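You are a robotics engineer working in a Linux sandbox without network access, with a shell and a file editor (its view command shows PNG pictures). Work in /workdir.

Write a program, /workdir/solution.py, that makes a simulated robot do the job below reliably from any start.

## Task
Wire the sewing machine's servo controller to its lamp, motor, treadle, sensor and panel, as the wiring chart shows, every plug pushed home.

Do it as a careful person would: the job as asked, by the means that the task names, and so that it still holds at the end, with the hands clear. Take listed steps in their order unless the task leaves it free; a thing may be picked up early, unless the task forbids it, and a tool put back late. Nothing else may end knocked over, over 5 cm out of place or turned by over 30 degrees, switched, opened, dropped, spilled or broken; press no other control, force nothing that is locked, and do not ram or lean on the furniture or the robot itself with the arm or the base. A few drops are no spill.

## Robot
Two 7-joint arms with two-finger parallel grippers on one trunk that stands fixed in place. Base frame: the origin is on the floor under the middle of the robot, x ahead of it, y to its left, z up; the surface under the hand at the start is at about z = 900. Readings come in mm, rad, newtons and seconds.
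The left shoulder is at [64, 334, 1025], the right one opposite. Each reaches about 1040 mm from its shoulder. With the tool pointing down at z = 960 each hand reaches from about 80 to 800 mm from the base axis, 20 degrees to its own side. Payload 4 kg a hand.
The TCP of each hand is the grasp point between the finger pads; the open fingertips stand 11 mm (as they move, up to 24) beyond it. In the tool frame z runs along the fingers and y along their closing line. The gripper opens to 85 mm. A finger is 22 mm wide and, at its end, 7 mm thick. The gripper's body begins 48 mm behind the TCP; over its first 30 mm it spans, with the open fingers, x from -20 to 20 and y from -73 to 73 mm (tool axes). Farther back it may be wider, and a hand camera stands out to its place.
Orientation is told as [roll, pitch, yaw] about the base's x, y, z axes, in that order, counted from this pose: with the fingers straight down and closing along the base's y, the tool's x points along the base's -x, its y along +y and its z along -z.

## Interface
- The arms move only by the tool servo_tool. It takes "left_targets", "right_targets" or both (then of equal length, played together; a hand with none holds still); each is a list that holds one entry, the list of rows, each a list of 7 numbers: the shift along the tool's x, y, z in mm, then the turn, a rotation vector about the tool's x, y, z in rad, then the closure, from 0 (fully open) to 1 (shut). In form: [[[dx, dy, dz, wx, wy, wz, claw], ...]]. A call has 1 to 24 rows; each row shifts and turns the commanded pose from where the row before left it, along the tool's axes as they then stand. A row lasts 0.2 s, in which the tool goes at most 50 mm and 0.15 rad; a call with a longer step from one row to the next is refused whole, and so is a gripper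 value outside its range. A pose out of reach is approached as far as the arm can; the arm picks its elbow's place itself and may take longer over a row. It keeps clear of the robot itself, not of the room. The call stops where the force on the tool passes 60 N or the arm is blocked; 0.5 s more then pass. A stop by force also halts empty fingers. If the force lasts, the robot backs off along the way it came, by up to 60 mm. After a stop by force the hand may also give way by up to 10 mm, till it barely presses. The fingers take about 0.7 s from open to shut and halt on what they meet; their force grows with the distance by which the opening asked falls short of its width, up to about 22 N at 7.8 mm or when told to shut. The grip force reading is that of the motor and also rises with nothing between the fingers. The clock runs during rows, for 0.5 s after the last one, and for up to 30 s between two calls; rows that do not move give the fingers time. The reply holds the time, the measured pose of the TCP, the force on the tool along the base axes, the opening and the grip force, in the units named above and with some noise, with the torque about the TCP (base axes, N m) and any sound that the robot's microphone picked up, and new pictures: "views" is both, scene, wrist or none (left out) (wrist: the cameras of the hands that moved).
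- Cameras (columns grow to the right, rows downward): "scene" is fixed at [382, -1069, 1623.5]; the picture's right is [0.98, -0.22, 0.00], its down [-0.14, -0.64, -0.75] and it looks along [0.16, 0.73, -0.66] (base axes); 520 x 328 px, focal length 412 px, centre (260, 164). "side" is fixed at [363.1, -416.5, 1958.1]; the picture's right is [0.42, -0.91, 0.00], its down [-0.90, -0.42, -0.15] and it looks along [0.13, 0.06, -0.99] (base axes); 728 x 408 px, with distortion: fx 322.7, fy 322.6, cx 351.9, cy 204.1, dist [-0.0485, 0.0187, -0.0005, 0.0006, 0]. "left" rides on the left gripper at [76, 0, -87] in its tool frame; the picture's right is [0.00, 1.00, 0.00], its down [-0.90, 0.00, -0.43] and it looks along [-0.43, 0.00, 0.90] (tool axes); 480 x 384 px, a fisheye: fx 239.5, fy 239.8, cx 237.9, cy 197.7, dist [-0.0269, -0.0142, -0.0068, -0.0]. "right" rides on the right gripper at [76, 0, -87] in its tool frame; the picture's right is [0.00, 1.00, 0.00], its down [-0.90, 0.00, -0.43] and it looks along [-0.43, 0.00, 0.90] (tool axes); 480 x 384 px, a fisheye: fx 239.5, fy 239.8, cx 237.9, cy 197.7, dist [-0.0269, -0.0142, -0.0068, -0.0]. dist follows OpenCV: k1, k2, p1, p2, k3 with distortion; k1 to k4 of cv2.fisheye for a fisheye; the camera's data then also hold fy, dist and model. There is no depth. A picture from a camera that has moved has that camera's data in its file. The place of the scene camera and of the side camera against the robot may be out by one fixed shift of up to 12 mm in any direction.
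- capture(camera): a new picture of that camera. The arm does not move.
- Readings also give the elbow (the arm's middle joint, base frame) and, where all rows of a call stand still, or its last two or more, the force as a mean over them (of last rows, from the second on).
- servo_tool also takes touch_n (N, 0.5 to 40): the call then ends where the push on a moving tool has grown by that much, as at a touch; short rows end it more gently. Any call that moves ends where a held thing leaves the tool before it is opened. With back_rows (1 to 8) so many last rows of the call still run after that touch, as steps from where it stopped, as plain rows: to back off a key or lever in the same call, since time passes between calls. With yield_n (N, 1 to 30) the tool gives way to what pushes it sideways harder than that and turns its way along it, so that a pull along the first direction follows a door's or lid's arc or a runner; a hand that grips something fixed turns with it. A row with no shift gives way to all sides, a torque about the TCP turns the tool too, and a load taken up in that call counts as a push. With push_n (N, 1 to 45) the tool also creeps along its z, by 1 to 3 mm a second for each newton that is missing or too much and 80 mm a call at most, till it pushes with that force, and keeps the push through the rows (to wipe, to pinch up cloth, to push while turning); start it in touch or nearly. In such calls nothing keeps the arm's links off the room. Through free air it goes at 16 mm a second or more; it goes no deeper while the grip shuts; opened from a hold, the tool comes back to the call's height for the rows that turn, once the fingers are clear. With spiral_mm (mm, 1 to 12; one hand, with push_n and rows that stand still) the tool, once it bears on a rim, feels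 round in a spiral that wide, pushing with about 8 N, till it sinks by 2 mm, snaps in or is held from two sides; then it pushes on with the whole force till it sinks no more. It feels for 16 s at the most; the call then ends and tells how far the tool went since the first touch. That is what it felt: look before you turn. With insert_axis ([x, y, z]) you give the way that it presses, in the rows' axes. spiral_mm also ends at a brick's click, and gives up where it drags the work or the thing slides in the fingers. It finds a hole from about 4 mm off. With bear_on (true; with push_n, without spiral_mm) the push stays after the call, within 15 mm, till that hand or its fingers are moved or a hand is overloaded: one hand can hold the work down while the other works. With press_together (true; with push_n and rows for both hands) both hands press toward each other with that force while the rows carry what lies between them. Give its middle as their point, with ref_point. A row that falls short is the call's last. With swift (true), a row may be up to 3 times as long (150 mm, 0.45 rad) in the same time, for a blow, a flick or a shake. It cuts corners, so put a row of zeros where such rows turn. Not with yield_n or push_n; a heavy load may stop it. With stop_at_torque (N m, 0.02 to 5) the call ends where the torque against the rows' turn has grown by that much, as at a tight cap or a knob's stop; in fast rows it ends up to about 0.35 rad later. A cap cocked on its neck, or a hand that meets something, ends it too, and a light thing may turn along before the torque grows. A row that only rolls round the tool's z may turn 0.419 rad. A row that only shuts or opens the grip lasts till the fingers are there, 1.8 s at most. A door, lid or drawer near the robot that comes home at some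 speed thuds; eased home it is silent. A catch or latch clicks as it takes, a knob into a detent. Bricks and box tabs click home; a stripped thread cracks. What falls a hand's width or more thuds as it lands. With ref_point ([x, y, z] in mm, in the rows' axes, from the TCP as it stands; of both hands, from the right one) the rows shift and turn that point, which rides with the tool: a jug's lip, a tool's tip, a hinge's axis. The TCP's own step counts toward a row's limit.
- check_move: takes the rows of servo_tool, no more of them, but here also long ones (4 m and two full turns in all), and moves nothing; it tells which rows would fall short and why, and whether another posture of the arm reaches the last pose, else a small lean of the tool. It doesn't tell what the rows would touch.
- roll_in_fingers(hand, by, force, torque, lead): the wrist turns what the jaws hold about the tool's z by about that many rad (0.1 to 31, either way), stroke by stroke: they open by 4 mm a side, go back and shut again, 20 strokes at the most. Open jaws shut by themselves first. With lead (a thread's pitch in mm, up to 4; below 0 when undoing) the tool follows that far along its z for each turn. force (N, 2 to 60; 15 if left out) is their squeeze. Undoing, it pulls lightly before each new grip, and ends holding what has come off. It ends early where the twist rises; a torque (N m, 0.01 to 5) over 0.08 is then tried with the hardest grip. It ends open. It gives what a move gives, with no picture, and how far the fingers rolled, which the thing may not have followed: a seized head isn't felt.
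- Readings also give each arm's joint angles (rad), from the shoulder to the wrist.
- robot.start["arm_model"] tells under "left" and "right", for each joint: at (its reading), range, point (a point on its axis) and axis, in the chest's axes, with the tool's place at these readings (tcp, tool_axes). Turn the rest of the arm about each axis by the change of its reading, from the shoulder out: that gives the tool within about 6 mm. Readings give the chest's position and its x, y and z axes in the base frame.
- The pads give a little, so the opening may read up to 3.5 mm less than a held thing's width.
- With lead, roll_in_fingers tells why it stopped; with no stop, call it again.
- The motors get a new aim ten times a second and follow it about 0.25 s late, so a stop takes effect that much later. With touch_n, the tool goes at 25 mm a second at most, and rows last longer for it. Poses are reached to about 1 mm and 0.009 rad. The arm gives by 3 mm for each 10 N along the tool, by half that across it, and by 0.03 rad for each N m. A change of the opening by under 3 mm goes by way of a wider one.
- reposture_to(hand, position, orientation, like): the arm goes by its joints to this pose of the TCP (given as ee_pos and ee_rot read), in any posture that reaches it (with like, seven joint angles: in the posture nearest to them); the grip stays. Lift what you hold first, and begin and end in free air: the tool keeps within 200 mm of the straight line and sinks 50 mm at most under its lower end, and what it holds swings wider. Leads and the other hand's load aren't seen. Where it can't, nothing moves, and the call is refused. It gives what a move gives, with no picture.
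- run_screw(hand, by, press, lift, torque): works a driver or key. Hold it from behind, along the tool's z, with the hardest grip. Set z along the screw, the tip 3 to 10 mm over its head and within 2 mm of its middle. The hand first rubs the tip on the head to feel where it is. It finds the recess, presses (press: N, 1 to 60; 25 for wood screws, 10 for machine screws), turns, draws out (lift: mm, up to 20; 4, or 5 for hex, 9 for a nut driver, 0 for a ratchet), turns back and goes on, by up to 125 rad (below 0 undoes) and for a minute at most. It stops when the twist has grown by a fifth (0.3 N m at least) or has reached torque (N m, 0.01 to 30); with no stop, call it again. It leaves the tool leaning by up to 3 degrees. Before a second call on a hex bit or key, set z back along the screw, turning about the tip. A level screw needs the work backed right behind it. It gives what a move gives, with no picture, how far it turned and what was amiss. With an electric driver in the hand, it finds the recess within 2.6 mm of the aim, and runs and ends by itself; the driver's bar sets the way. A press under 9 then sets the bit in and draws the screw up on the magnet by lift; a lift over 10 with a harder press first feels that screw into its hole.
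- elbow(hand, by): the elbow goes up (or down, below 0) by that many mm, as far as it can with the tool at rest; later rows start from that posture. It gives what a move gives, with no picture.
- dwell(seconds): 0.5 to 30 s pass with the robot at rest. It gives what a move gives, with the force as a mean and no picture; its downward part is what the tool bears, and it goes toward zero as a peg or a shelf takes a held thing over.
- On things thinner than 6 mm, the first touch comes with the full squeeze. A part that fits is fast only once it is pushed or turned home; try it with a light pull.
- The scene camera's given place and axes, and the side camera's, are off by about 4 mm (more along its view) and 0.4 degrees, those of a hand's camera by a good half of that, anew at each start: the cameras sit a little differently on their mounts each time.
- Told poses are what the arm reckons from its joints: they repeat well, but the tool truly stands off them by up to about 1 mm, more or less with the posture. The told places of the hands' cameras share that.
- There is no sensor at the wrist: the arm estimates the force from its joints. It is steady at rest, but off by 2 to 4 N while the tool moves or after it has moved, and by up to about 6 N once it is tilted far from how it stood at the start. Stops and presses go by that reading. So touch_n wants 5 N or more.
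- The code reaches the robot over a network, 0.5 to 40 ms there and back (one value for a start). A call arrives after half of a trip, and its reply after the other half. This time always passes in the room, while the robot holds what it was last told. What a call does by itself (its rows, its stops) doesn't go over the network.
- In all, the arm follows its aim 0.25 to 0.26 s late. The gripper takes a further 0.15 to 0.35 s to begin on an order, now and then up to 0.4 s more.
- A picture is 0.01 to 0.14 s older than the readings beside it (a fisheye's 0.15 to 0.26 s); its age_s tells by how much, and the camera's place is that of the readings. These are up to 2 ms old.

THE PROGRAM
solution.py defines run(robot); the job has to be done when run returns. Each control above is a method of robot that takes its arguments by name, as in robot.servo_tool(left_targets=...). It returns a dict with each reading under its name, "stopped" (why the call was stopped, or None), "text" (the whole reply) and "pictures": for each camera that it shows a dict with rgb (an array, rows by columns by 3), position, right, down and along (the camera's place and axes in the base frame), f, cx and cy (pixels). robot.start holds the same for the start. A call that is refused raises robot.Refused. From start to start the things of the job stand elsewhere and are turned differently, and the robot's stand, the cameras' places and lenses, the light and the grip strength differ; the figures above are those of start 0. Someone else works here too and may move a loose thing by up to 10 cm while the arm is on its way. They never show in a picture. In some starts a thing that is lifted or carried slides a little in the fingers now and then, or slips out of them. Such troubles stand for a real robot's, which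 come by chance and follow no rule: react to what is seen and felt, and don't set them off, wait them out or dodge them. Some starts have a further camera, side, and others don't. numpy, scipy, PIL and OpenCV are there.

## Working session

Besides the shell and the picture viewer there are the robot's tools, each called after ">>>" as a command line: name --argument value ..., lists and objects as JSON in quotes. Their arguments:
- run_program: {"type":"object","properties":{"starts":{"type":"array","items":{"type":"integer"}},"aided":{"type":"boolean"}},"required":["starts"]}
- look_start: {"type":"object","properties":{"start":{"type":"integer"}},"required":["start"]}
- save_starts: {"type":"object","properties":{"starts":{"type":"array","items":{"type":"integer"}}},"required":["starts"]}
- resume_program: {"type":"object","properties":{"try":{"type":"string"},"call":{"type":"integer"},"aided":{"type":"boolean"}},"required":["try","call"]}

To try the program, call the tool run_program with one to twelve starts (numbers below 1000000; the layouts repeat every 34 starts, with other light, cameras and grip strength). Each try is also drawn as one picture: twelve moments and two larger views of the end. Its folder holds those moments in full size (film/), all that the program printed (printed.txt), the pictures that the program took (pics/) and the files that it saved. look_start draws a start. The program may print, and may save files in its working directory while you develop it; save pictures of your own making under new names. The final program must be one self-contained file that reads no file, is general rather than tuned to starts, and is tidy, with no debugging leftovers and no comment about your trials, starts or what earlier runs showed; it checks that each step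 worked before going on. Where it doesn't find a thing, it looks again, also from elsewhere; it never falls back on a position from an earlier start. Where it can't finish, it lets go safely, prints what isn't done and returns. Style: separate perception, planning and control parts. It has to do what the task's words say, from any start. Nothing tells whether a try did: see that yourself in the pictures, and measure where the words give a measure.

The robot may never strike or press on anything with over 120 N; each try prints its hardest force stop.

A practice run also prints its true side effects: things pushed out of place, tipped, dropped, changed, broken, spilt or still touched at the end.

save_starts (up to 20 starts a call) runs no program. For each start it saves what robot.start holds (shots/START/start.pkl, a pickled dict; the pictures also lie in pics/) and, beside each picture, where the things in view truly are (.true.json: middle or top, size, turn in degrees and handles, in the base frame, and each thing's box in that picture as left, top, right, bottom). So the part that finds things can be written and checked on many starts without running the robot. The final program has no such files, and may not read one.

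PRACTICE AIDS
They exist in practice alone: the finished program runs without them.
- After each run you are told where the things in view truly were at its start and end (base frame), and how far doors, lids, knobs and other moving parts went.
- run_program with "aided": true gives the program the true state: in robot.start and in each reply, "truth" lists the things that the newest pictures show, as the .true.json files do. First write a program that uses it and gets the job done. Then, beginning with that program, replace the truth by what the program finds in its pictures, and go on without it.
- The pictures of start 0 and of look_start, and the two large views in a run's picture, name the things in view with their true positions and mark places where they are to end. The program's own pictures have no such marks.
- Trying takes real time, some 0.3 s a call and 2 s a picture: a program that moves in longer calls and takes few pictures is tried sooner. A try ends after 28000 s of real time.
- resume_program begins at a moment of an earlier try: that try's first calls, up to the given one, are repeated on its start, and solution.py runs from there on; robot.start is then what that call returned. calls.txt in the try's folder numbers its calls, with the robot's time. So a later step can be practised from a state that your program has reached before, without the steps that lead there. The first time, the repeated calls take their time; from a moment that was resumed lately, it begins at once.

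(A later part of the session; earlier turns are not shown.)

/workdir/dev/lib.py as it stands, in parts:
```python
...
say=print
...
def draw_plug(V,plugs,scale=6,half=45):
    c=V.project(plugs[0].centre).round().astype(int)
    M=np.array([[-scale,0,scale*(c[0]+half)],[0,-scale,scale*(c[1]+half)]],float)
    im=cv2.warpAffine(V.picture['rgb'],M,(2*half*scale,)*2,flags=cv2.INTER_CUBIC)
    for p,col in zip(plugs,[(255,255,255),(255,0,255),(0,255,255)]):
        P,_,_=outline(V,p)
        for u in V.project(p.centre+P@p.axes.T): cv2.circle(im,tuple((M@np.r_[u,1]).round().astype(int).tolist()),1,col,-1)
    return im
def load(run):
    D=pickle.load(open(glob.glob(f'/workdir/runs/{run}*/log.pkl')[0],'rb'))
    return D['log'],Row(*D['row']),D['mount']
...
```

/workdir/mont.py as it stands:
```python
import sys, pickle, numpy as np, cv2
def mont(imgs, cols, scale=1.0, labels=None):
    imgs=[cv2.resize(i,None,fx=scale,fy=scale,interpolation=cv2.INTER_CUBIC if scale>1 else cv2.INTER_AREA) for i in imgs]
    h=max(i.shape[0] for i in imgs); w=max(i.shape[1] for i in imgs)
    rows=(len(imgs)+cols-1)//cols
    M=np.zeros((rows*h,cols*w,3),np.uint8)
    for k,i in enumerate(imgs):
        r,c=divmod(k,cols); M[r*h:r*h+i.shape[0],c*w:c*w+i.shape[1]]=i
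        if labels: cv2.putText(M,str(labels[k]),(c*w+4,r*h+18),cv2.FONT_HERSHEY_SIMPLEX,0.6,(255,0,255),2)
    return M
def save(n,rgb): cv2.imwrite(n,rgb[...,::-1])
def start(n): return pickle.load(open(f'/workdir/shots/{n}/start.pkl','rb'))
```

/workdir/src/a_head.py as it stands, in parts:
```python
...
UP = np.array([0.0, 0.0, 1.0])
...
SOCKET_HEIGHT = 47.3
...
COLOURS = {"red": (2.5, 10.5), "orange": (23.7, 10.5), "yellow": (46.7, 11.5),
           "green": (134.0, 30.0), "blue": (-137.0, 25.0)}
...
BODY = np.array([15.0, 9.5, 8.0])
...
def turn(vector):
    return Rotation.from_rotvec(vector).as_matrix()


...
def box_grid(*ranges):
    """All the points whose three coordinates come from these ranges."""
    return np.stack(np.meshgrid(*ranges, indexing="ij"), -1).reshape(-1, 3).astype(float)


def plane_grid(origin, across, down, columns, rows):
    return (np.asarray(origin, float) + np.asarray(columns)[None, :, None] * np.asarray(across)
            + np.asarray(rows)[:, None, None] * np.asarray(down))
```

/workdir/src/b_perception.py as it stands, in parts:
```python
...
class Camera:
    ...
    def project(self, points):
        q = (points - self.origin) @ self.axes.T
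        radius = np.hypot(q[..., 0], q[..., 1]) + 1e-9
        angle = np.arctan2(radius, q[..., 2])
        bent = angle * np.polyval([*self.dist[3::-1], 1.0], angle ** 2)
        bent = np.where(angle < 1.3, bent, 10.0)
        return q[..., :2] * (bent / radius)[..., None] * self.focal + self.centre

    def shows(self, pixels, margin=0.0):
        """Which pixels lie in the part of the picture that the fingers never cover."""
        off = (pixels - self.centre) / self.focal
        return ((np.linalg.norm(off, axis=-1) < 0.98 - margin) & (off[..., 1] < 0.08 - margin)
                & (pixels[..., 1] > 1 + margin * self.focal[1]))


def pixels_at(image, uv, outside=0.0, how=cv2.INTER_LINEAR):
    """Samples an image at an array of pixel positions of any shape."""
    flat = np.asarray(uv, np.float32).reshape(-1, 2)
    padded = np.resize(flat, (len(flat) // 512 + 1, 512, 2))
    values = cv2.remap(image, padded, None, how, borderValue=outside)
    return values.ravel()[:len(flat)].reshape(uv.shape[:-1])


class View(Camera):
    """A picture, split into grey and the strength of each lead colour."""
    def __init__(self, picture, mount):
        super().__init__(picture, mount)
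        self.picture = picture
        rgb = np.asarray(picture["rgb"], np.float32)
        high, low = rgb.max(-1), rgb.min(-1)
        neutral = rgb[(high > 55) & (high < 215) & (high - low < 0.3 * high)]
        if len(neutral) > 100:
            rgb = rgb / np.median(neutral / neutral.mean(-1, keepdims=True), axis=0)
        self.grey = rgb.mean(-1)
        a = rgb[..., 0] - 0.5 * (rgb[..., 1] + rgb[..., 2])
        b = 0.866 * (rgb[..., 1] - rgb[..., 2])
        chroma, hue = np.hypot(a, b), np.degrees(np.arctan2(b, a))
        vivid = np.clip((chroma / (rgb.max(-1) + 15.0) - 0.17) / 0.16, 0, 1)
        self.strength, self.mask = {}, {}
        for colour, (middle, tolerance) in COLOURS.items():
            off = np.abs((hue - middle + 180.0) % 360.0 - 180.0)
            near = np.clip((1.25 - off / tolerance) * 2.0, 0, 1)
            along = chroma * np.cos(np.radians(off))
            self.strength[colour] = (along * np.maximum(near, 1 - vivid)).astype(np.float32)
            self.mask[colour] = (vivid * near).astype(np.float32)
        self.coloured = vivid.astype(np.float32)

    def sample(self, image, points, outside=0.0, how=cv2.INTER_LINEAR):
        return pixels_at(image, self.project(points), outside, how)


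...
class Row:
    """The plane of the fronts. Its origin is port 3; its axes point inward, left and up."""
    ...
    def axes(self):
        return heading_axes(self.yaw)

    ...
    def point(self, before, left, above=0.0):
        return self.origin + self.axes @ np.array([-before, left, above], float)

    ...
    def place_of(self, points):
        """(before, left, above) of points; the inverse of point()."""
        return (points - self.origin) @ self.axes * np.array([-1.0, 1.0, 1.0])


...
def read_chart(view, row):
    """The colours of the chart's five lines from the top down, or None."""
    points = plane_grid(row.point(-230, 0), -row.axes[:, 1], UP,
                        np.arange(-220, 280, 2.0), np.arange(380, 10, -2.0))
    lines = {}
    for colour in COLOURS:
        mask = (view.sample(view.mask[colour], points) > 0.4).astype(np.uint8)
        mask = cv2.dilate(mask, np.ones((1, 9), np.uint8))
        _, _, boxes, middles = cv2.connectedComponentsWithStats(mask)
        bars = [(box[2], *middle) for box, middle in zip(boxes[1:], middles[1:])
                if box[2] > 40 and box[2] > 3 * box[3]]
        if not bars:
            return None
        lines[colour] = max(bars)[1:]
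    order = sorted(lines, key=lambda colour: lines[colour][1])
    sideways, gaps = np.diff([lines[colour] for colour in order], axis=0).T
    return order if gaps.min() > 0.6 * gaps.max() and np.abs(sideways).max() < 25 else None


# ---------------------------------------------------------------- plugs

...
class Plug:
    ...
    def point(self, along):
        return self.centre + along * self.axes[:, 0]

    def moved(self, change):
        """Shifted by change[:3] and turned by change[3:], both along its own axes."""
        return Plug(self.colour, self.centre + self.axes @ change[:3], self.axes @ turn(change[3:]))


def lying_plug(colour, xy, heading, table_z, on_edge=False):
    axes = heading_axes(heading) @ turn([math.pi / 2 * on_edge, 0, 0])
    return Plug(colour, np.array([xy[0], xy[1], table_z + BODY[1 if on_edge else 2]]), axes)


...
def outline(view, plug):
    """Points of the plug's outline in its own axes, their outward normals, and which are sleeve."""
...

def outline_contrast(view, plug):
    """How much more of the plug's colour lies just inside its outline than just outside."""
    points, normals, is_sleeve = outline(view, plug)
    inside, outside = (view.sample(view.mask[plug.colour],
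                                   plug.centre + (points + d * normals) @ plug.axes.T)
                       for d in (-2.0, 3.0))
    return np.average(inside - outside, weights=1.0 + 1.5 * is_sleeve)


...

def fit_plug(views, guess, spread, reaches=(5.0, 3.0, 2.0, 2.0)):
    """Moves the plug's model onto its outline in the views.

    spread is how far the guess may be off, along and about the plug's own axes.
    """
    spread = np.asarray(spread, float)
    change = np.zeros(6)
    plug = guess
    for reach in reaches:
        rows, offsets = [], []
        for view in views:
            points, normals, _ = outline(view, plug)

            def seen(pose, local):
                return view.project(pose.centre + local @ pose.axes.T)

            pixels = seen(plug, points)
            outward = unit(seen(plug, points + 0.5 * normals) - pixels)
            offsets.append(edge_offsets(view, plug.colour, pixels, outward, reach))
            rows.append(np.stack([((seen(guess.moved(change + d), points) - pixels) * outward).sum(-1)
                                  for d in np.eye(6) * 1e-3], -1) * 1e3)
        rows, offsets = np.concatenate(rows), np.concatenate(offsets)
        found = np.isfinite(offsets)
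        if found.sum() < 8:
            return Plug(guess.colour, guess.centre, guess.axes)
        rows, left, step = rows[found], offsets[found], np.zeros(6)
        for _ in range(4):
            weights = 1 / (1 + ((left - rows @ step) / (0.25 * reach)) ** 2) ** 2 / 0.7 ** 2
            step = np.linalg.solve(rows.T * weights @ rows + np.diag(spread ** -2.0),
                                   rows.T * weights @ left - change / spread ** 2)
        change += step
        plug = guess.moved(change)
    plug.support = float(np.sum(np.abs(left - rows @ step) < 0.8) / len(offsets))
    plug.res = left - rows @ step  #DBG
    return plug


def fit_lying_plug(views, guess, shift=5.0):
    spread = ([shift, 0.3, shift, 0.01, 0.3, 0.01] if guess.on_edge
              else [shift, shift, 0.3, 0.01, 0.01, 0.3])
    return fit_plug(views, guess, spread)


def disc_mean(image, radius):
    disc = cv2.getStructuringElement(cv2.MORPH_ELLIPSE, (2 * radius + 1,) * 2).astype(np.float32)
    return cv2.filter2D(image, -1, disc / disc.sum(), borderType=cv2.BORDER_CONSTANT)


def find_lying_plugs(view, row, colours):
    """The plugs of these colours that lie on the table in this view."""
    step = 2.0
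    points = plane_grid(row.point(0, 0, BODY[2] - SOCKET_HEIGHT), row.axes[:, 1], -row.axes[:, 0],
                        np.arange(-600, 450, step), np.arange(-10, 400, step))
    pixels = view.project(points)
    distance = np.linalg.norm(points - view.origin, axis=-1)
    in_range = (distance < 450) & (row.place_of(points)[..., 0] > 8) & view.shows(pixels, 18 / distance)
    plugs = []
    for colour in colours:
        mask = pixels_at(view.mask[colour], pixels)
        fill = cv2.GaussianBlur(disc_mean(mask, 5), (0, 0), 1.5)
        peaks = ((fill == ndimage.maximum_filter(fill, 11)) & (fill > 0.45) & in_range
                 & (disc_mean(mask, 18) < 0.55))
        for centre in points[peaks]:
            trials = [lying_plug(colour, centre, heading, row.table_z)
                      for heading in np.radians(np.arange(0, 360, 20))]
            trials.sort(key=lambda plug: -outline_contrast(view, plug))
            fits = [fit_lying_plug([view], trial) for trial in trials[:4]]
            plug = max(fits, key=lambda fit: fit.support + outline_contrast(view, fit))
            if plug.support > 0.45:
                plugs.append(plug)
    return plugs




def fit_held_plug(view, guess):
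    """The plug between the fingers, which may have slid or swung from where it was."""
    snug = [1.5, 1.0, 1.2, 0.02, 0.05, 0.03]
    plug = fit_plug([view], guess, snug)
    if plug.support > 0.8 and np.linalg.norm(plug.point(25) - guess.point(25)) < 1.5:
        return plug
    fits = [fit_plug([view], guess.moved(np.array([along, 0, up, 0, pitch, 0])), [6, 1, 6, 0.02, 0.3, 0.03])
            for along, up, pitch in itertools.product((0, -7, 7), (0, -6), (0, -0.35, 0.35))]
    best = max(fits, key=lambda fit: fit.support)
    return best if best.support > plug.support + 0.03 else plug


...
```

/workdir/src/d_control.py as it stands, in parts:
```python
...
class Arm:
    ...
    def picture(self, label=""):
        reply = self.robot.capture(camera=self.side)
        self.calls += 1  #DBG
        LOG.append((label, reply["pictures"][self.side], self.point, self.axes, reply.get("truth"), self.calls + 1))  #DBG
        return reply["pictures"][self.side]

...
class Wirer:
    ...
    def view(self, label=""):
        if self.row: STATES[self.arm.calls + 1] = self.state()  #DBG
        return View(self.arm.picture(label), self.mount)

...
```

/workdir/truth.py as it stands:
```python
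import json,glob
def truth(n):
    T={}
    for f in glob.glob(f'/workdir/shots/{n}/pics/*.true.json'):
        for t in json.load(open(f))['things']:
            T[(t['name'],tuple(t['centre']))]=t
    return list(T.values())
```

```bash
cd /workdir && export PYTHONPATH=/workdir/dev:$PYTHONPATH && cat > dev/t_lay.py <<'EOF'
from lib import *
def layout(n):
    T=[t for t in truth(n) if 'plug' in t['name']]
    P=[lying_plug(t['name'].split()[0],t['centre'][:2],np.radians(t['yaw']+90),900) for t in T]
    x=min([f for f in (545,595,645) if f>=max(p.centre[0] for p in P)+35] or [645])
    m=np.mean([p.centre[1] for p in P])-12
    y=min((-268,-318,-368),key=lambda v:abs(v-m))
    return P,Row(np.array([x,y,947.3]))
if __name__=='__main__':
  for n in range(34):
    P,row=layout(n)
    P.sort(key=lambda p:-p.centre[1])
    print(n,int(row.origin[0]),int(row.origin[1]),' '.join('%s%d,%d/%d'%(p.colour[0],*row.place_of(p.centre)[[1,0]],np.degrees(p.heading)) for p in P))
EOF
python dev/t_lay.py
```

```text
0 645 -368 r270,166/-26 r217,193/-26 y169,90/12 y111,77/12 b31,154/18 b-20,129/15 g-79,125/-17 g-136,156/-9 o-192,169/17 o-249,152/17
1 645 -268 r245,169/-4 r185,174/-4 y149,71/-22 y93,93/-22 b36,85/2 b-24,83/2 g-86,84/18 o-140,170/-8 g-144,66/18 o-199,179/-8
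2 645 -268 r313,69/28 r260,42/28 y140,153/34 y92,120/31 b67,46/0 b7,46/0 g-78,135/10 g-136,124/10 o-242,102/29 o-295,73/29
3 595 -268 r305,86/-31 r253,117/-31 y177,114/-29 y125,144/-29 b122,67/6 b62,60/6 g-76,127/13 g-134,112/13 o-250,89/31 o-301,58/31
4 545 -318 r268,99/-29 r216,128/-29 y152,78/19 y95,57/19 b43,137/-7 b-17,145/-7 g-92,77/18 g-149,58/18 o-273,62/-5 o-333,67/-5
5 545 -268 r292,70/-7 r232,78/-7 y184,93/-7 y125,99/-7 b48,74/4 b-12,71/4 g-77,109/-15 g-135,125/-15 o-208,122/28 o-261,93/28
6 595 -268 r279,187/15 r222,170/15 y150,65/-9 y91,75/-9 b31,147/13 b-20,138/15 g-85,94/-5 g-143,107/-13 o-215,127/-12 o-273,139/-12
7 645 -268 r345,94/5 r285,89/5 y130,83/-22 y74,106/-22 b3,123/-17 b-54,141/-17 g-70,44/-2 g-130,47/-2 o-198,113/31 o-250,82/31
8 545 -368 r326,140/3 r266,137/3 y192,104/23 y146,81/26 b68,68/-9 b23,96/-12 g-69,85/-15 g-127,100/-15 o-210,43/-10 o-269,54/-10
9 645 -268 r288,118/2 r241,135/2 y155,66/-26 y98,86/-24 b43,131/-23 b-12,155/-23 g-114,105/6 g-174,99/6 o-195,180/29 o-248,151/29
10 595 -368 r328,83/-24 r273,108/-24 y153,137/-6 y94,142/-6 b32,48/-8 b-28,57/-8 g-92,107/26 g-146,81/26 o-216,92/5 o-276,86/5
11 595 -318 r306,74/-13 r247,87/-13 y145,127/-13 y87,141/-13 b45,63/-12 b-13,76/-12 g-112,95/-38 g-160,132/-38 o-223,100/-7 o-283,108/-7
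12 645 -318 r339,79/-6 r279,85/-6 y154,69/-26 y100,95/-26 b44,109/13 b-14,95/13 g-90,79/22 g-145,59/13 o-245,120/-17 o-309,104/-18
13 595 -318 r333,38/-17 r275,56/-17 y172,82/36 y123,47/36 b-34,65/29 b-86,36/29 o-126,149/-3 g-133,38/1 o-186,152/-3 g-193,36/1
14 545 -318 r315,77/31 r263,48/28 y180,83/-3 y124,85/-2 b41,104/27 b-12,77/27 g-96,117/23 g-151,94/23 o-218,100/5 o-277,94/5
15 595 -318 r232,172/-4 y184,55/3 r172,177/-4 y124,52/3 b67,82/26 b7,66/29 g-56,136/-23 g-103,167/-29 o-254,70/15 o-312,54/15
16 595 -268 r327,75/-4 r267,80/-4 y148,88/17 y90,70/15 b37,39/-19 b-19,63/-12 g-70,82/12 g-129,70/12 o-261,78/-17 o-319,95/-17
17 545 -368 r300,64/3 r240,61/3 y181,162/2 y121,160/2 b114,69/-6 b54,74/-6 g-62,82/-21 g-118,104/-21 o-203,119/-6 o-263,125/-6
18 645 -268 r324,89/-9 r265,99/-9 y180,121/-10 y122,132/-10 b45,60/8 b-14,52/8 g-89,88/-15 g-147,104/-15 o-282,82/-22 o-338,105/-22
19 545 -268 r280,159/6 r220,152/6 y140,132/-13 y82,145/-13 b51,60/-9 b-8,72/-12 g-94,57/-7 g-154,64/-7 o-260,142/22 o-316,120/22
20 545 -268 r336,112/29 r284,82/29 y179,65/-3 y119,68/-3 b14,86/18 b-43,67/18 g-70,142/-4 g-127,157/-9 o-193,151/-18 o-249,163/-23
21 645 -268 r295,53/0 r235,53/0 y148,92/34 y99,57/34 b67,131/-22 b12,154/-22 g-90,144/-23 g-146,167/-23 o-274,90/-17 o-332,108/-17
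22 645 -318 r307,41/-21 r251,62/-21 y188,101/-28 y135,129/-28 b94,56/-13 b36,69/-13 g-69,110/-13 g-127,125/-13 o-231,97/1 o-291,96/1
23 595 -268 r272,106/8 r213,92/4 y153,121/-24 y99,146/-25 b65,69/15 b7,52/15 g-113,84/19 g-169,64/19 o-228,149/-13 o-286,164/-13
24 645 -318 r336,108/-28 r282,136/-28 y228,96/22 y171,74/23 b59,65/-21 b3,86/-21 g-57,108/-21 g-113,130/-21 o-244,46/1 o-304,44/1
25 645 -268 r301,61/3 r241,57/3 y182,76/9 y123,67/9 b0,116/3 b-60,113/3 g-124,105/18 g-181,87/18 o-273,81/-23 o-328,105/-23
26 595 -268 r344,52/-25 r289,77/-25 y130,106/29 y78,77/29 b-10,150/15 b-68,134/15 g-125,111/9 g-184,100/9 o-260,138/1 o-320,137/1
27 645 -268 r309,115/31 r258,83/31 y136,142/0 y76,142/0 b40,129/-1 b-20,129/-1 g-79,145/-19 g-136,165/-19 o-235,142/-22 o-291,164/-22
28 545 -268 r291,97/8 r232,89/8 y157,105/27 y107,70/34 b40,104/-19 b-16,124/-19 g-96,118/19 g-153,97/19 o-200,168/-6 o-260,174/-6
29 595 -268 r301,77/4 r242,72/4 y179,103/10 y120,92/10 b46,135/6 b-14,137/9 g-74,73/-10 g-133,82/-15 o-245,176/29 o-297,147/29
30 595 -268 r312,88/31 r261,57/31 y158,162/19 y102,141/19 b1,64/-9 b-59,74/-9 g-118,125/34 g-166,88/34 o-222,118/5 o-283,112/9
31 645 -268 r334,130/19 r277,111/19 y148,82/-13 y90,97/-13 b35,102/3 b-25,100/3 g-79,90/-3 g-139,93/-3 o-228,132/-2 o-288,134/-2
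32 645 -268 r348,69/19 r291,49/19 y151,145/-10 y92,156/-10 b62,50/-12 b3,63/-12 g-104,103/-1 g-164,104/-1 o-197,203/26 o-251,177/26
33 645 -268 r314,50/-12 r255,63/-12 y139,145/18 y82,126/18 b17,120/21 b-39,111/23 g-124,80/-4 o-132,177/3 g-182,87/-6 o-191,175/4
```

```bash
cd /workdir && export PYTHONPATH=/workdir/dev:$PYTHONPATH && cat > dev/t_chart.py <<'EOF'
from lib import *
ims=[];lab=[]
for run in ['011_start33','011_start0','011_start13','011_start20']:
    D=pickle.load(open(f'/workdir/runs/{run}/log.pkl','rb')); L=D['log']; row=Row(*D['row'])
    for l in L:
        if l[0]=='chart':
            V=View(l[1],np.zeros(6))
            points = plane_grid(row.point(-230, 0), -row.axes[:, 1], UP, np.arange(-220, 280, 2.0), np.arange(380, 10, -2.0))
            im=np.stack([V.sample(V.picture['rgb'][...,k].astype(np.float32),points) for k in range(3)],-1).astype(np.uint8)
            ims.append(im); lab.append(run[4:])
save('/workdir/v/a.png',mont(ims,3,1.6,lab))
EOF
python dev/t_chart.py
```

```text
(no output)
```

View /workdir/v/a.png

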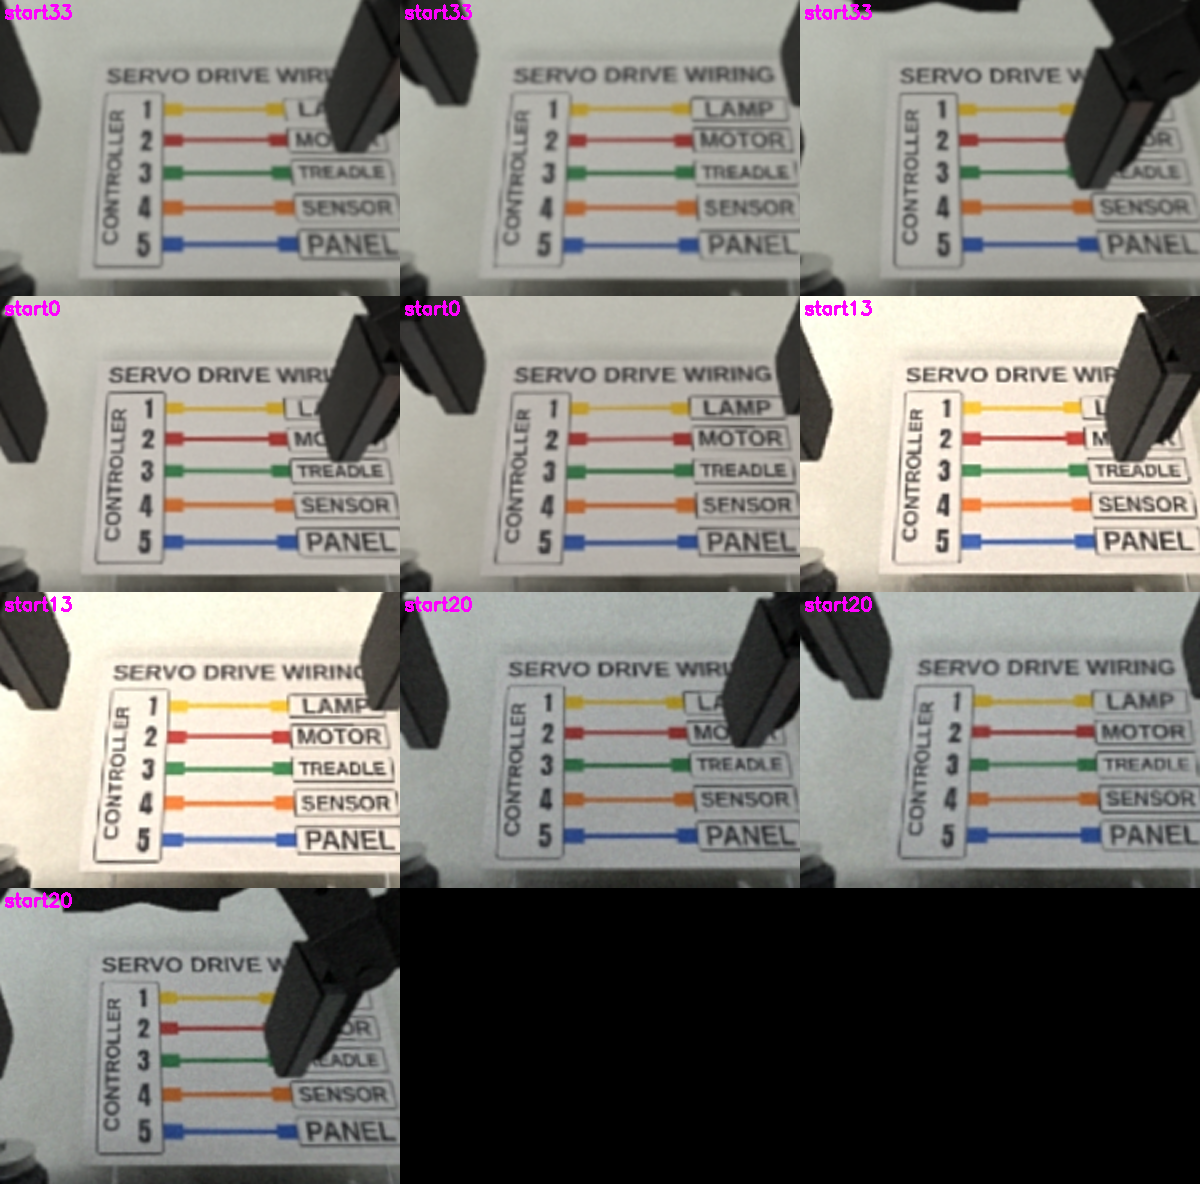

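```bash
cd /workdir && export PYTHONPATH=/workdir/dev:$PYTHONPATH && cp -r src src_v1 && python - <<'EOF'
import re
p='/workdir/src/b_perception.py'
s=open(p).read()
a=s.index("    lines = {}\n    for colour in COLOURS:\n        mask = (view.sample")
b=s.index("# ---------------------------------------------------------------- plugs")
s=s[:a]+'''    lines = {}
    for colour in COLOURS:
        bars = cv2.GaussianBlur(cv2.blur(view.sample(view.mask[colour], points), (75, 5)), (0, 0), 2.0)
        _, strength, _, lines[colour] = cv2.minMaxLoc(bars)
        if strength < 0.1:
            return None
    order = sorted(lines, key=lambda colour: lines[colour][1])
    sideways, gaps = np.diff([lines[colour] for colour in order], axis=0).T
    return order if gaps.min() > 0.6 * gaps.max() and np.abs(sideways).max() < 30 else None


'''+s[b:]
open(p,'w').write(s)
EOF
cat > dev/t_chart.py <<'EOF'
from lib import *
for f in sorted(glob.glob('/workdir/runs/01*/log.pkl')):
    D=pickle.load(open(f,'rb')); L=D['log']; row=Row(*D['row'])
    for l in L:
        if l[0]=='chart':
            V=View(l[1],np.zeros(6))
            points = plane_grid(row.point(-230, 0), -row.axes[:, 1], UP, np.arange(-220, 280, 2.0), np.arange(380, 10, -2.0))
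            print(f[14:26],read_chart(V,row),[ (round(m[1],2),m[3]) for m in [cv2.minMaxLoc(cv2.GaussianBlur(cv2.blur(V.sample(V.mask[c], points), (75, 5)), (0, 0), 2.0)) for c in COLOURS]])
EOF
python dev/t_chart.py
```

```text
010_start0/l ['yellow', 'red', 'green', 'orange', 'blue'] [(0.51, (141, 90)), (0.61, (143, 131)), (0.52, (140, 70)), (0.33, (142, 110)), (0.56, (144, 153))]
011_start0/l ['yellow', 'red', 'green', 'orange', 'blue'] [(0.54, (141, 89)), (0.63, (143, 130)), (0.57, (140, 70)), (0.24, (142, 109)), (0.55, (144, 153))]
011_start0/l ['yellow', 'red', 'green', 'orange', 'blue'] [(0.44, (143, 89)), (0.61, (144, 131)), (0.51, (143, 70)), (0.32, (144, 109)), (0.53, (143, 154))]
011_start13/ ['yellow', 'red', 'green', 'orange', 'blue'] [(0.58, (139, 89)), (0.64, (141, 130)), (0.6, (138, 70)), (0.29, (140, 109)), (0.57, (142, 153))]
011_start13/ ['yellow', 'red', 'green', 'orange', 'blue'] [(0.57, (143, 90)), (0.63, (143, 132)), (0.63, (143, 71)), (0.34, (143, 110)), (0.57, (143, 154))]
011_start20/ ['yellow', 'red', 'green', 'orange', 'blue'] [(0.48, (141, 88)), (0.58, (143, 129)), (0.56, (140, 69)), (0.3, (142, 108)), (0.55, (144, 152))]
011_start20/ ['yellow', 'red', 'green', 'orange', 'blue'] [(0.53, (145, 87)), (0.56, (146, 129)), (0.58, (145, 68)), (0.21, (146, 107)), (0.54, (146, 152))]
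011_start20/ ['yellow', 'red', 'green', 'orange', 'blue'] [(0.43, (132, 87)), (0.61, (141, 129)), (0.57, (135, 68)), (0.24, (135, 107)), (0.56, (143, 152))]
011_start33/ ['yellow', 'red', 'green', 'orange', 'blue'] [(0.46, (141, 87)), (0.57, (142, 129)), (0.55, (140, 68)), (0.22, (141, 108)), (0.51, (144, 152))]
011_start33/ ['yellow', 'red', 'green', 'orange', 'blue'] [(0.4, (144, 87)), (0.57, (144, 129)), (0.57, (143, 68)), (0.2, (144, 108)), (0.45, (144, 153))]
011_start33/ ['yellow', 'red', 'green', 'orange', 'blue'] [(0.38, (132, 87)), (0.63, (141, 129)), (0.55, (135, 68)), (0.15, (135, 107)), (0.47, (144, 152))]
```

```bash
cd /workdir && export PYTHONPATH=/workdir/dev:$PYTHONPATH && python - <<'EOF'
p='/workdir/src/b_perception.py'
s=open(p).read()
s=s.replace("if strength < 0.1:","if strength < 0.06:")
s=s.replace('''        self.coloured = vivid.astype(np.float32)
''','''        self.coloured = vivid.astype(np.float32)
        self.foreign = {colour: self.coloured - mask for colour, mask in self.mask.items()}
''')
a=s.index("def outline_contrast")
b=s.index("def fit_plug(")
s=s[:a]+'''def likeness(views, plug):
    """How well the plug's colour fills its outline and stops there, and goes on as a cable behind it."""
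    scores = []
    for view in views:
        mask = view.mask[plug.colour]
        points, normals, is_sleeve = outline(view, plug)
        inside, outside = (plug.centre + (points + d * normals) @ plug.axes.T for d in (-2.0, 3.0))
        weights = 1.0 + 1.5 * is_sleeve
        bare = weights * (1 - view.sample(view.foreign[plug.colour], inside))
        contrast = (view.sample(mask, inside) - view.sample(mask, outside)) @ bare
        behind = plug.centre + box_grid([-32, -36, -40, -44], range(-4, 5, 2), [-1.5]) @ plug.axes.T
        cable = view.sample(mask, behind).reshape(4, -1).max(axis=1).mean()
        scores.append(contrast / max(bare.sum(), 0.7 * weights.sum()) + 0.25 * cable)
    return np.mean(scores)


def edge_offsets(view, colour, pixels, normals, reach):
    """How far out along each normal the colour ends, in pixels, and where another lead hides that.

    The offset is nan where no edge is seen.
    """
    steps = np.arange(-reach - 2.0, reach + 2.01, 0.5)
    lines = pixels[:, None] + steps[None, :, None] * normals[:, None]
    profile = pixels_at(view.strength[colour], lines)
    fall = ndimage.gaussian_filter1d(-profile, 1.2, axis=1, order=1, mode="nearest")
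    k = (fall * (1 - 0.4 * np.abs(steps) / reach))[:, 4:-4].argmax(axis=1) + 4
    i = np.arange(len(pixels))
    a, b, c = fall[i, k - 1], fall[i, k], fall[i, k + 1]
    offsets = steps[k] + np.clip(0.25 * (a - c) / np.minimum(a - 2 * b + c, -1e-6), -0.5, 0.5)
    inside = pixels_at(view.mask[colour], lines[i, k - 4])
    beside = np.stack([lines[i, k + 4], pixels - 1.5 * normals, pixels + 1.5 * normals])
    is_hidden = pixels_at(view.foreign[colour], beside).max(axis=0) > 0.5
    is_edge = (inside > 0.6) & (profile[i, k + 4] < 0.55 * profile[i, k - 4]) & ~is_hidden
    return np.where(is_edge, offsets, np.nan), is_hidden


'''+s[b:]
s=s.replace('''        rows, offsets = [], []
        for view in views:''','''        rows, edges = [], []
        for view in views:''')
s=s.replace("offsets.append(edge_offsets(view","edges.append(edge_offsets(view")
s=s.replace("        rows, offsets = np.concatenate(rows), np.concatenate(offsets)\n","        rows, (offsets, is_hidden) = np.concatenate(rows), map(np.concatenate, zip(*edges))\n")
s=s.replace("    plug.support = float(np.sum(np.abs(left - rows @ step) < 0.8) / len(offsets))\n","    plug.support = float(np.mean(np.abs(left - rows @ step) < 0.8) * found.mean() / max(0.65, 1 - is_hidden.mean()))\n")
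a=s.index("def find_lying_plugs")
b=s.index("def fit_held_plug")
s=s[:a]+'''def best_fit(views, fits):
    """The most credible of these plugs. In doubt, that which points toward the fronts."""
    return max(fits, key=lambda plug: plug.support + likeness(views, plug) + 0.04 * plug.axes[0, 0])


def find_lying_plugs(view, row, colours):
    """The plugs of these colours that lie on the table in this view."""
    step = 2.0
    points = plane_grid(row.point(0, 0, BODY[2] - SOCKET_HEIGHT), row.axes[:, 1], -row.axes[:, 0],
                        np.arange(-600, 450, step), np.arange(-10, 400, step))
    pixels = view.project(points)
    distance = np.linalg.norm(points - view.origin, axis=-1)
    in_range = (distance < 450) & (row.place_of(points)[..., 0] > 8) & view.shows(pixels, 18 / distance)
    plugs = []
    for colour in colours:
        mask, foreign = (pixels_at(image[colour], pixels) for image in (view.mask, view.foreign))
        fill = cv2.GaussianBlur(disc_mean(mask, 5) / np.maximum(1 - disc_mean(foreign, 5), 0.6), (0, 0), 1.5)
        peaks = ((fill == ndimage.maximum_filter(fill, 11)) & (fill > 0.45) & in_range
                 & (disc_mean(mask, 18) < 0.55))
        for centre in points[peaks]:
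            trials = [lying_plug(colour, centre, heading, row.table_z)
                      for heading in np.radians(np.arange(0, 360, 20))]
            trials.sort(key=lambda plug: -likeness([view], plug))
            plug = best_fit([view], [fit_lying_plug([view], trial) for trial in trials[:4]])
            plug = best_fit([view], [plug, fit_lying_plug([view], plug.reversed())])
            if plug.support > 0.45 and likeness([view], plug) > 0.5:
                plugs.append(plug)
    return plugs


'''+s[b:]
s=s.replace('''        return Plug(self.colour, self.centre + self.axes @ change[:3], self.axes @ turn(change[3:]))
''','''        return Plug(self.colour, self.centre + self.axes @ change[:3], self.axes @ turn(change[3:]))

    def reversed(self):
        return Plug(self.colour, self.centre, self.axes * [-1, -1, 1])
''')
open(p,'w').write(s)
EOF
cat > dev/t_det.py <<'EOF'
from lib import *
import time
ims=[];lab=[]
for run in sys.argv[1:]:
    L,row,mount=load(run)
    for i,l in enumerate(L):
        if l[0] in('side','round','hover'):
            V=View(l[1],mount); t=time.time()
            P=find_lying_plugs(V,row,COLOURS)
            for p in P:
                lk=likeness([V],p)
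                if p.support<0.7 or lk<0.8 or abs(p.heading)>1.5:
                    ims.append(draw_plug(V,[p],3,28)); lab.append('%d %s %.2f %.2f'%(i+1,p.colour[0],p.support,lk))
print(len(ims))
def mont2(ims,lab,cols):
    M=mont(ims,cols); h,w=ims[0].shape[:2]
    for k,t in enumerate(lab): cv2.putText(M,t,(k%cols*w+2,k//cols*h+12),0,0.42,(255,0,255),1)
    return M
save('/workdir/v/a.png',mont2(ims[:56],lab[:56],8))
EOF
python dev/t_det.py 011_start13
```

```text
14
```

View /workdir/v/a.png

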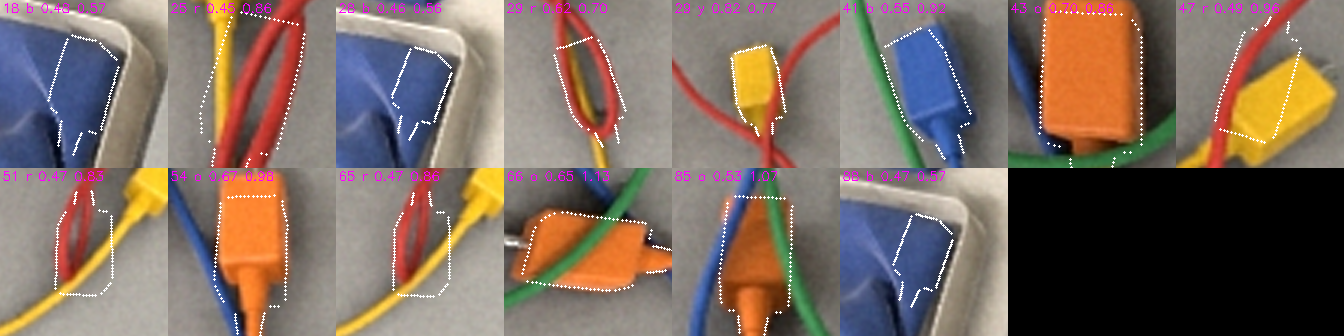

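```bash
cd /workdir && export PYTHONPATH=/workdir/dev:$PYTHONPATH && python - <<'EOF'
p='/workdir/src/b_perception.py'
s=open(p).read()
s=s.replace('''def edge_offsets(''','''def is_solid(view, plug):
    """Whether the plug's colour, or a lead that lies over it, fills its body."""
    inside = plug.centre + box_grid(range(-12, 13, 2), range(-6, 7, 2), (-4, 4)) @ plug.axes.T
    return (view.sample(view.mask[plug.colour], inside).mean() > 0.4
            and view.sample(view.coloured, inside).mean() > 0.9)


def edge_offsets(''')
s=s.replace("np.arange(-600, 450, step), np.arange(-10, 400, step))","np.arange(-600, 400, step), np.arange(-10, 400, step))")
s=s.replace('''(0, 0), 1.5)
        peaks = ((fill == ndimage.maximum_filter(fill, 11)) & (fill > 0.45) & in_range''','''(0, 0), 2.5)
        peaks = ((fill == ndimage.maximum_filter(fill, 11)) & (fill > 0.42) & in_range''')
s=s.replace("if plug.support > 0.45 and likeness([view], plug) > 0.5:","if plug.support > 0.45 and likeness([view], plug) > 0.6 and is_solid(view, plug):")
s=s.replace("    return fit_plug(views, guess, spread)\n","    return fit_plug(views, guess, spread, reaches=(7.0, 5.0, 3.0, 2.0, 2.0))\n")
open(p,'w').write(s)
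EOF
time python dev/t_det.py 011_start13 011_start20 011_start0 010
```

```text
4
real	1m25.289s
user	1m25.599s
sys	0m0.494s
```

View /workdir/v/a.png

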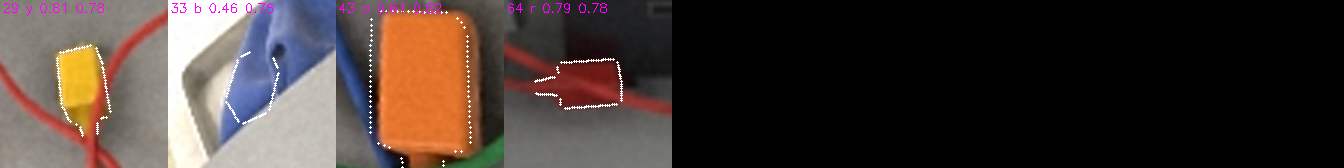

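```bash
cd /workdir && export PYTHONPATH=/workdir/dev:$PYTHONPATH && python - <<'EOF'
p='/workdir/src/b_perception.py'
s=open(p).read()
s=s.replace("np.arange(-600, 400, step), np.arange(-10, 400, step))","np.arange(-600, 380, step), np.arange(-10, 400, step))")
s=s.replace("if plug.support > 0.45 and likeness","if plug.support > 0.5 and likeness")
s=s.replace('''def fit_held_plug(''','''def locate_plug(views, guesses, table_z):
    """One plug in several views. It may lie flat or on its edge, or rest on other cables."""
    plug = best_fit(views, [fit_lying_plug(views, guess) for guess in guesses])
    if plug.support < 0.7:
        others = [fit_lying_plug(views, lying_plug(plug.colour, plug.centre, plug.heading, table_z, True))]
        others += [fit_plug(views, plug.moved(np.array([0, 0, up, roll, 0, 0])), [5, 5, 5, 0.3, 0.2, 0.2],
                            reaches=(7.0, 5.0, 3.0, 2.0, 2.0))
                   for up, roll in ((4, 0), (12, 0), (25, 0), (4, 0.6), (4, -0.6))]
        other = max(others, key=lambda fit: fit.support)
        if other.support > plug.support + 0.12:
            plug = other
    return fit_plug(views[-1:], plug, [1, 1, 0.2, 0.01, 0.01, 0.03], reaches=(2.5, 2.0))


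def fit_held_plug(''')
open(p,'w').write(s)
EOF
cat > dev/t_loc.py <<'EOF'
from lib import *
import re
ims=[];lab=[]
for run in sys.argv[1:]:
    L,row,mount=load(run)
    S=open(glob.glob(f'/workdir/runs/{run}*/say.txt')[0]).read().split('\n')
    for line in S:
        m=re.search(r'JOB (\w+)',line)
        if m: col=m[1]
        m=re.search(r'#(\d+)\] hover \[(.*?)\]',line)
        if m:
            i=int(m[1]); c=row.point(*map(float,m[2].split()))
            Vs=[View(l[1],mount) for l in L[i-3:i]]
            G=[[p for p in find_lying_plugs(V,row,[col]) if np.linalg.norm(p.centre-c)<15] for V in Vs]
            if not sum(G,[]): print(run,i,'none'); continue
            m0=best_fit(Vs,[fit_lying_plug(Vs,g) for g in sum(G,[])])
            p=locate_plug(Vs,sum(G,[]),row.table_z)
            if min(map(len,G))==0 or m0.support<0.75 or p.support<0.85 or np.ptp([g.heading for g in sum(G,[])])>0.15:
              print(run,i,col,[[(round(q.support,2),round(np.degrees(q.heading))) for q in g] for g in G],round(m0.support,2),round(p.support,2),p.centre-c,np.degrees(Rotation.from_matrix(p.axes).as_euler('xyz')))
EOF
time python dev/t_loc.py 011_start13 011_start20 011_start0
```

```text
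011_start13 43 green [[(1.0, 4)], [(0.88, 4)], [(1.0, 4)]] 0.66 1.0 [ 0.84  1.6  -0.19] [-0.35 -0.13  3.99]
011_start13 85 orange [[(0.89, 62)], [(0.88, 62)], []] 0.66 0.57 [-0.92 -0.65  0.42] [-0.09  0.22 60.7 ]
011_start20 21 red [[(1.0, 61)], [(0.93, 61)], [(0.99, 61)]] 0.68 0.99 [-0.2  -0.06  0.3 ] [-4.73  3.06 59.89]
011_start20 77 blue [[(0.97, 46)], [(0.95, 46)], [(0.84, 46)]] 0.83 0.84 [-0.98 -0.23 -0.2 ] [-0.41  0.24 46.26]
011_start20 83 blue [[(0.97, 46)], [(0.95, 46)], [(0.8, 46)]] 0.73 0.83 [-1.32 -0.62 -0.69] [-0.43  0.35 45.94]
011_start0 25 yellow [[(1.0, 12)], [(1.0, 13)], [(1.0, 12)]] 0.7 1.0 [-0.36  0.26  0.06] [-0.64  0.09 12.03]
011_start0 67 blue [[(1.0, 79)], [(0.93, 80)], [(0.93, 76)]] 0.69 0.96 [-2.1  -1.39  2.28] [-3.83  7.94 76.93]
real	0m33.927s
user	0m33.934s
sys	0m0.224s
```

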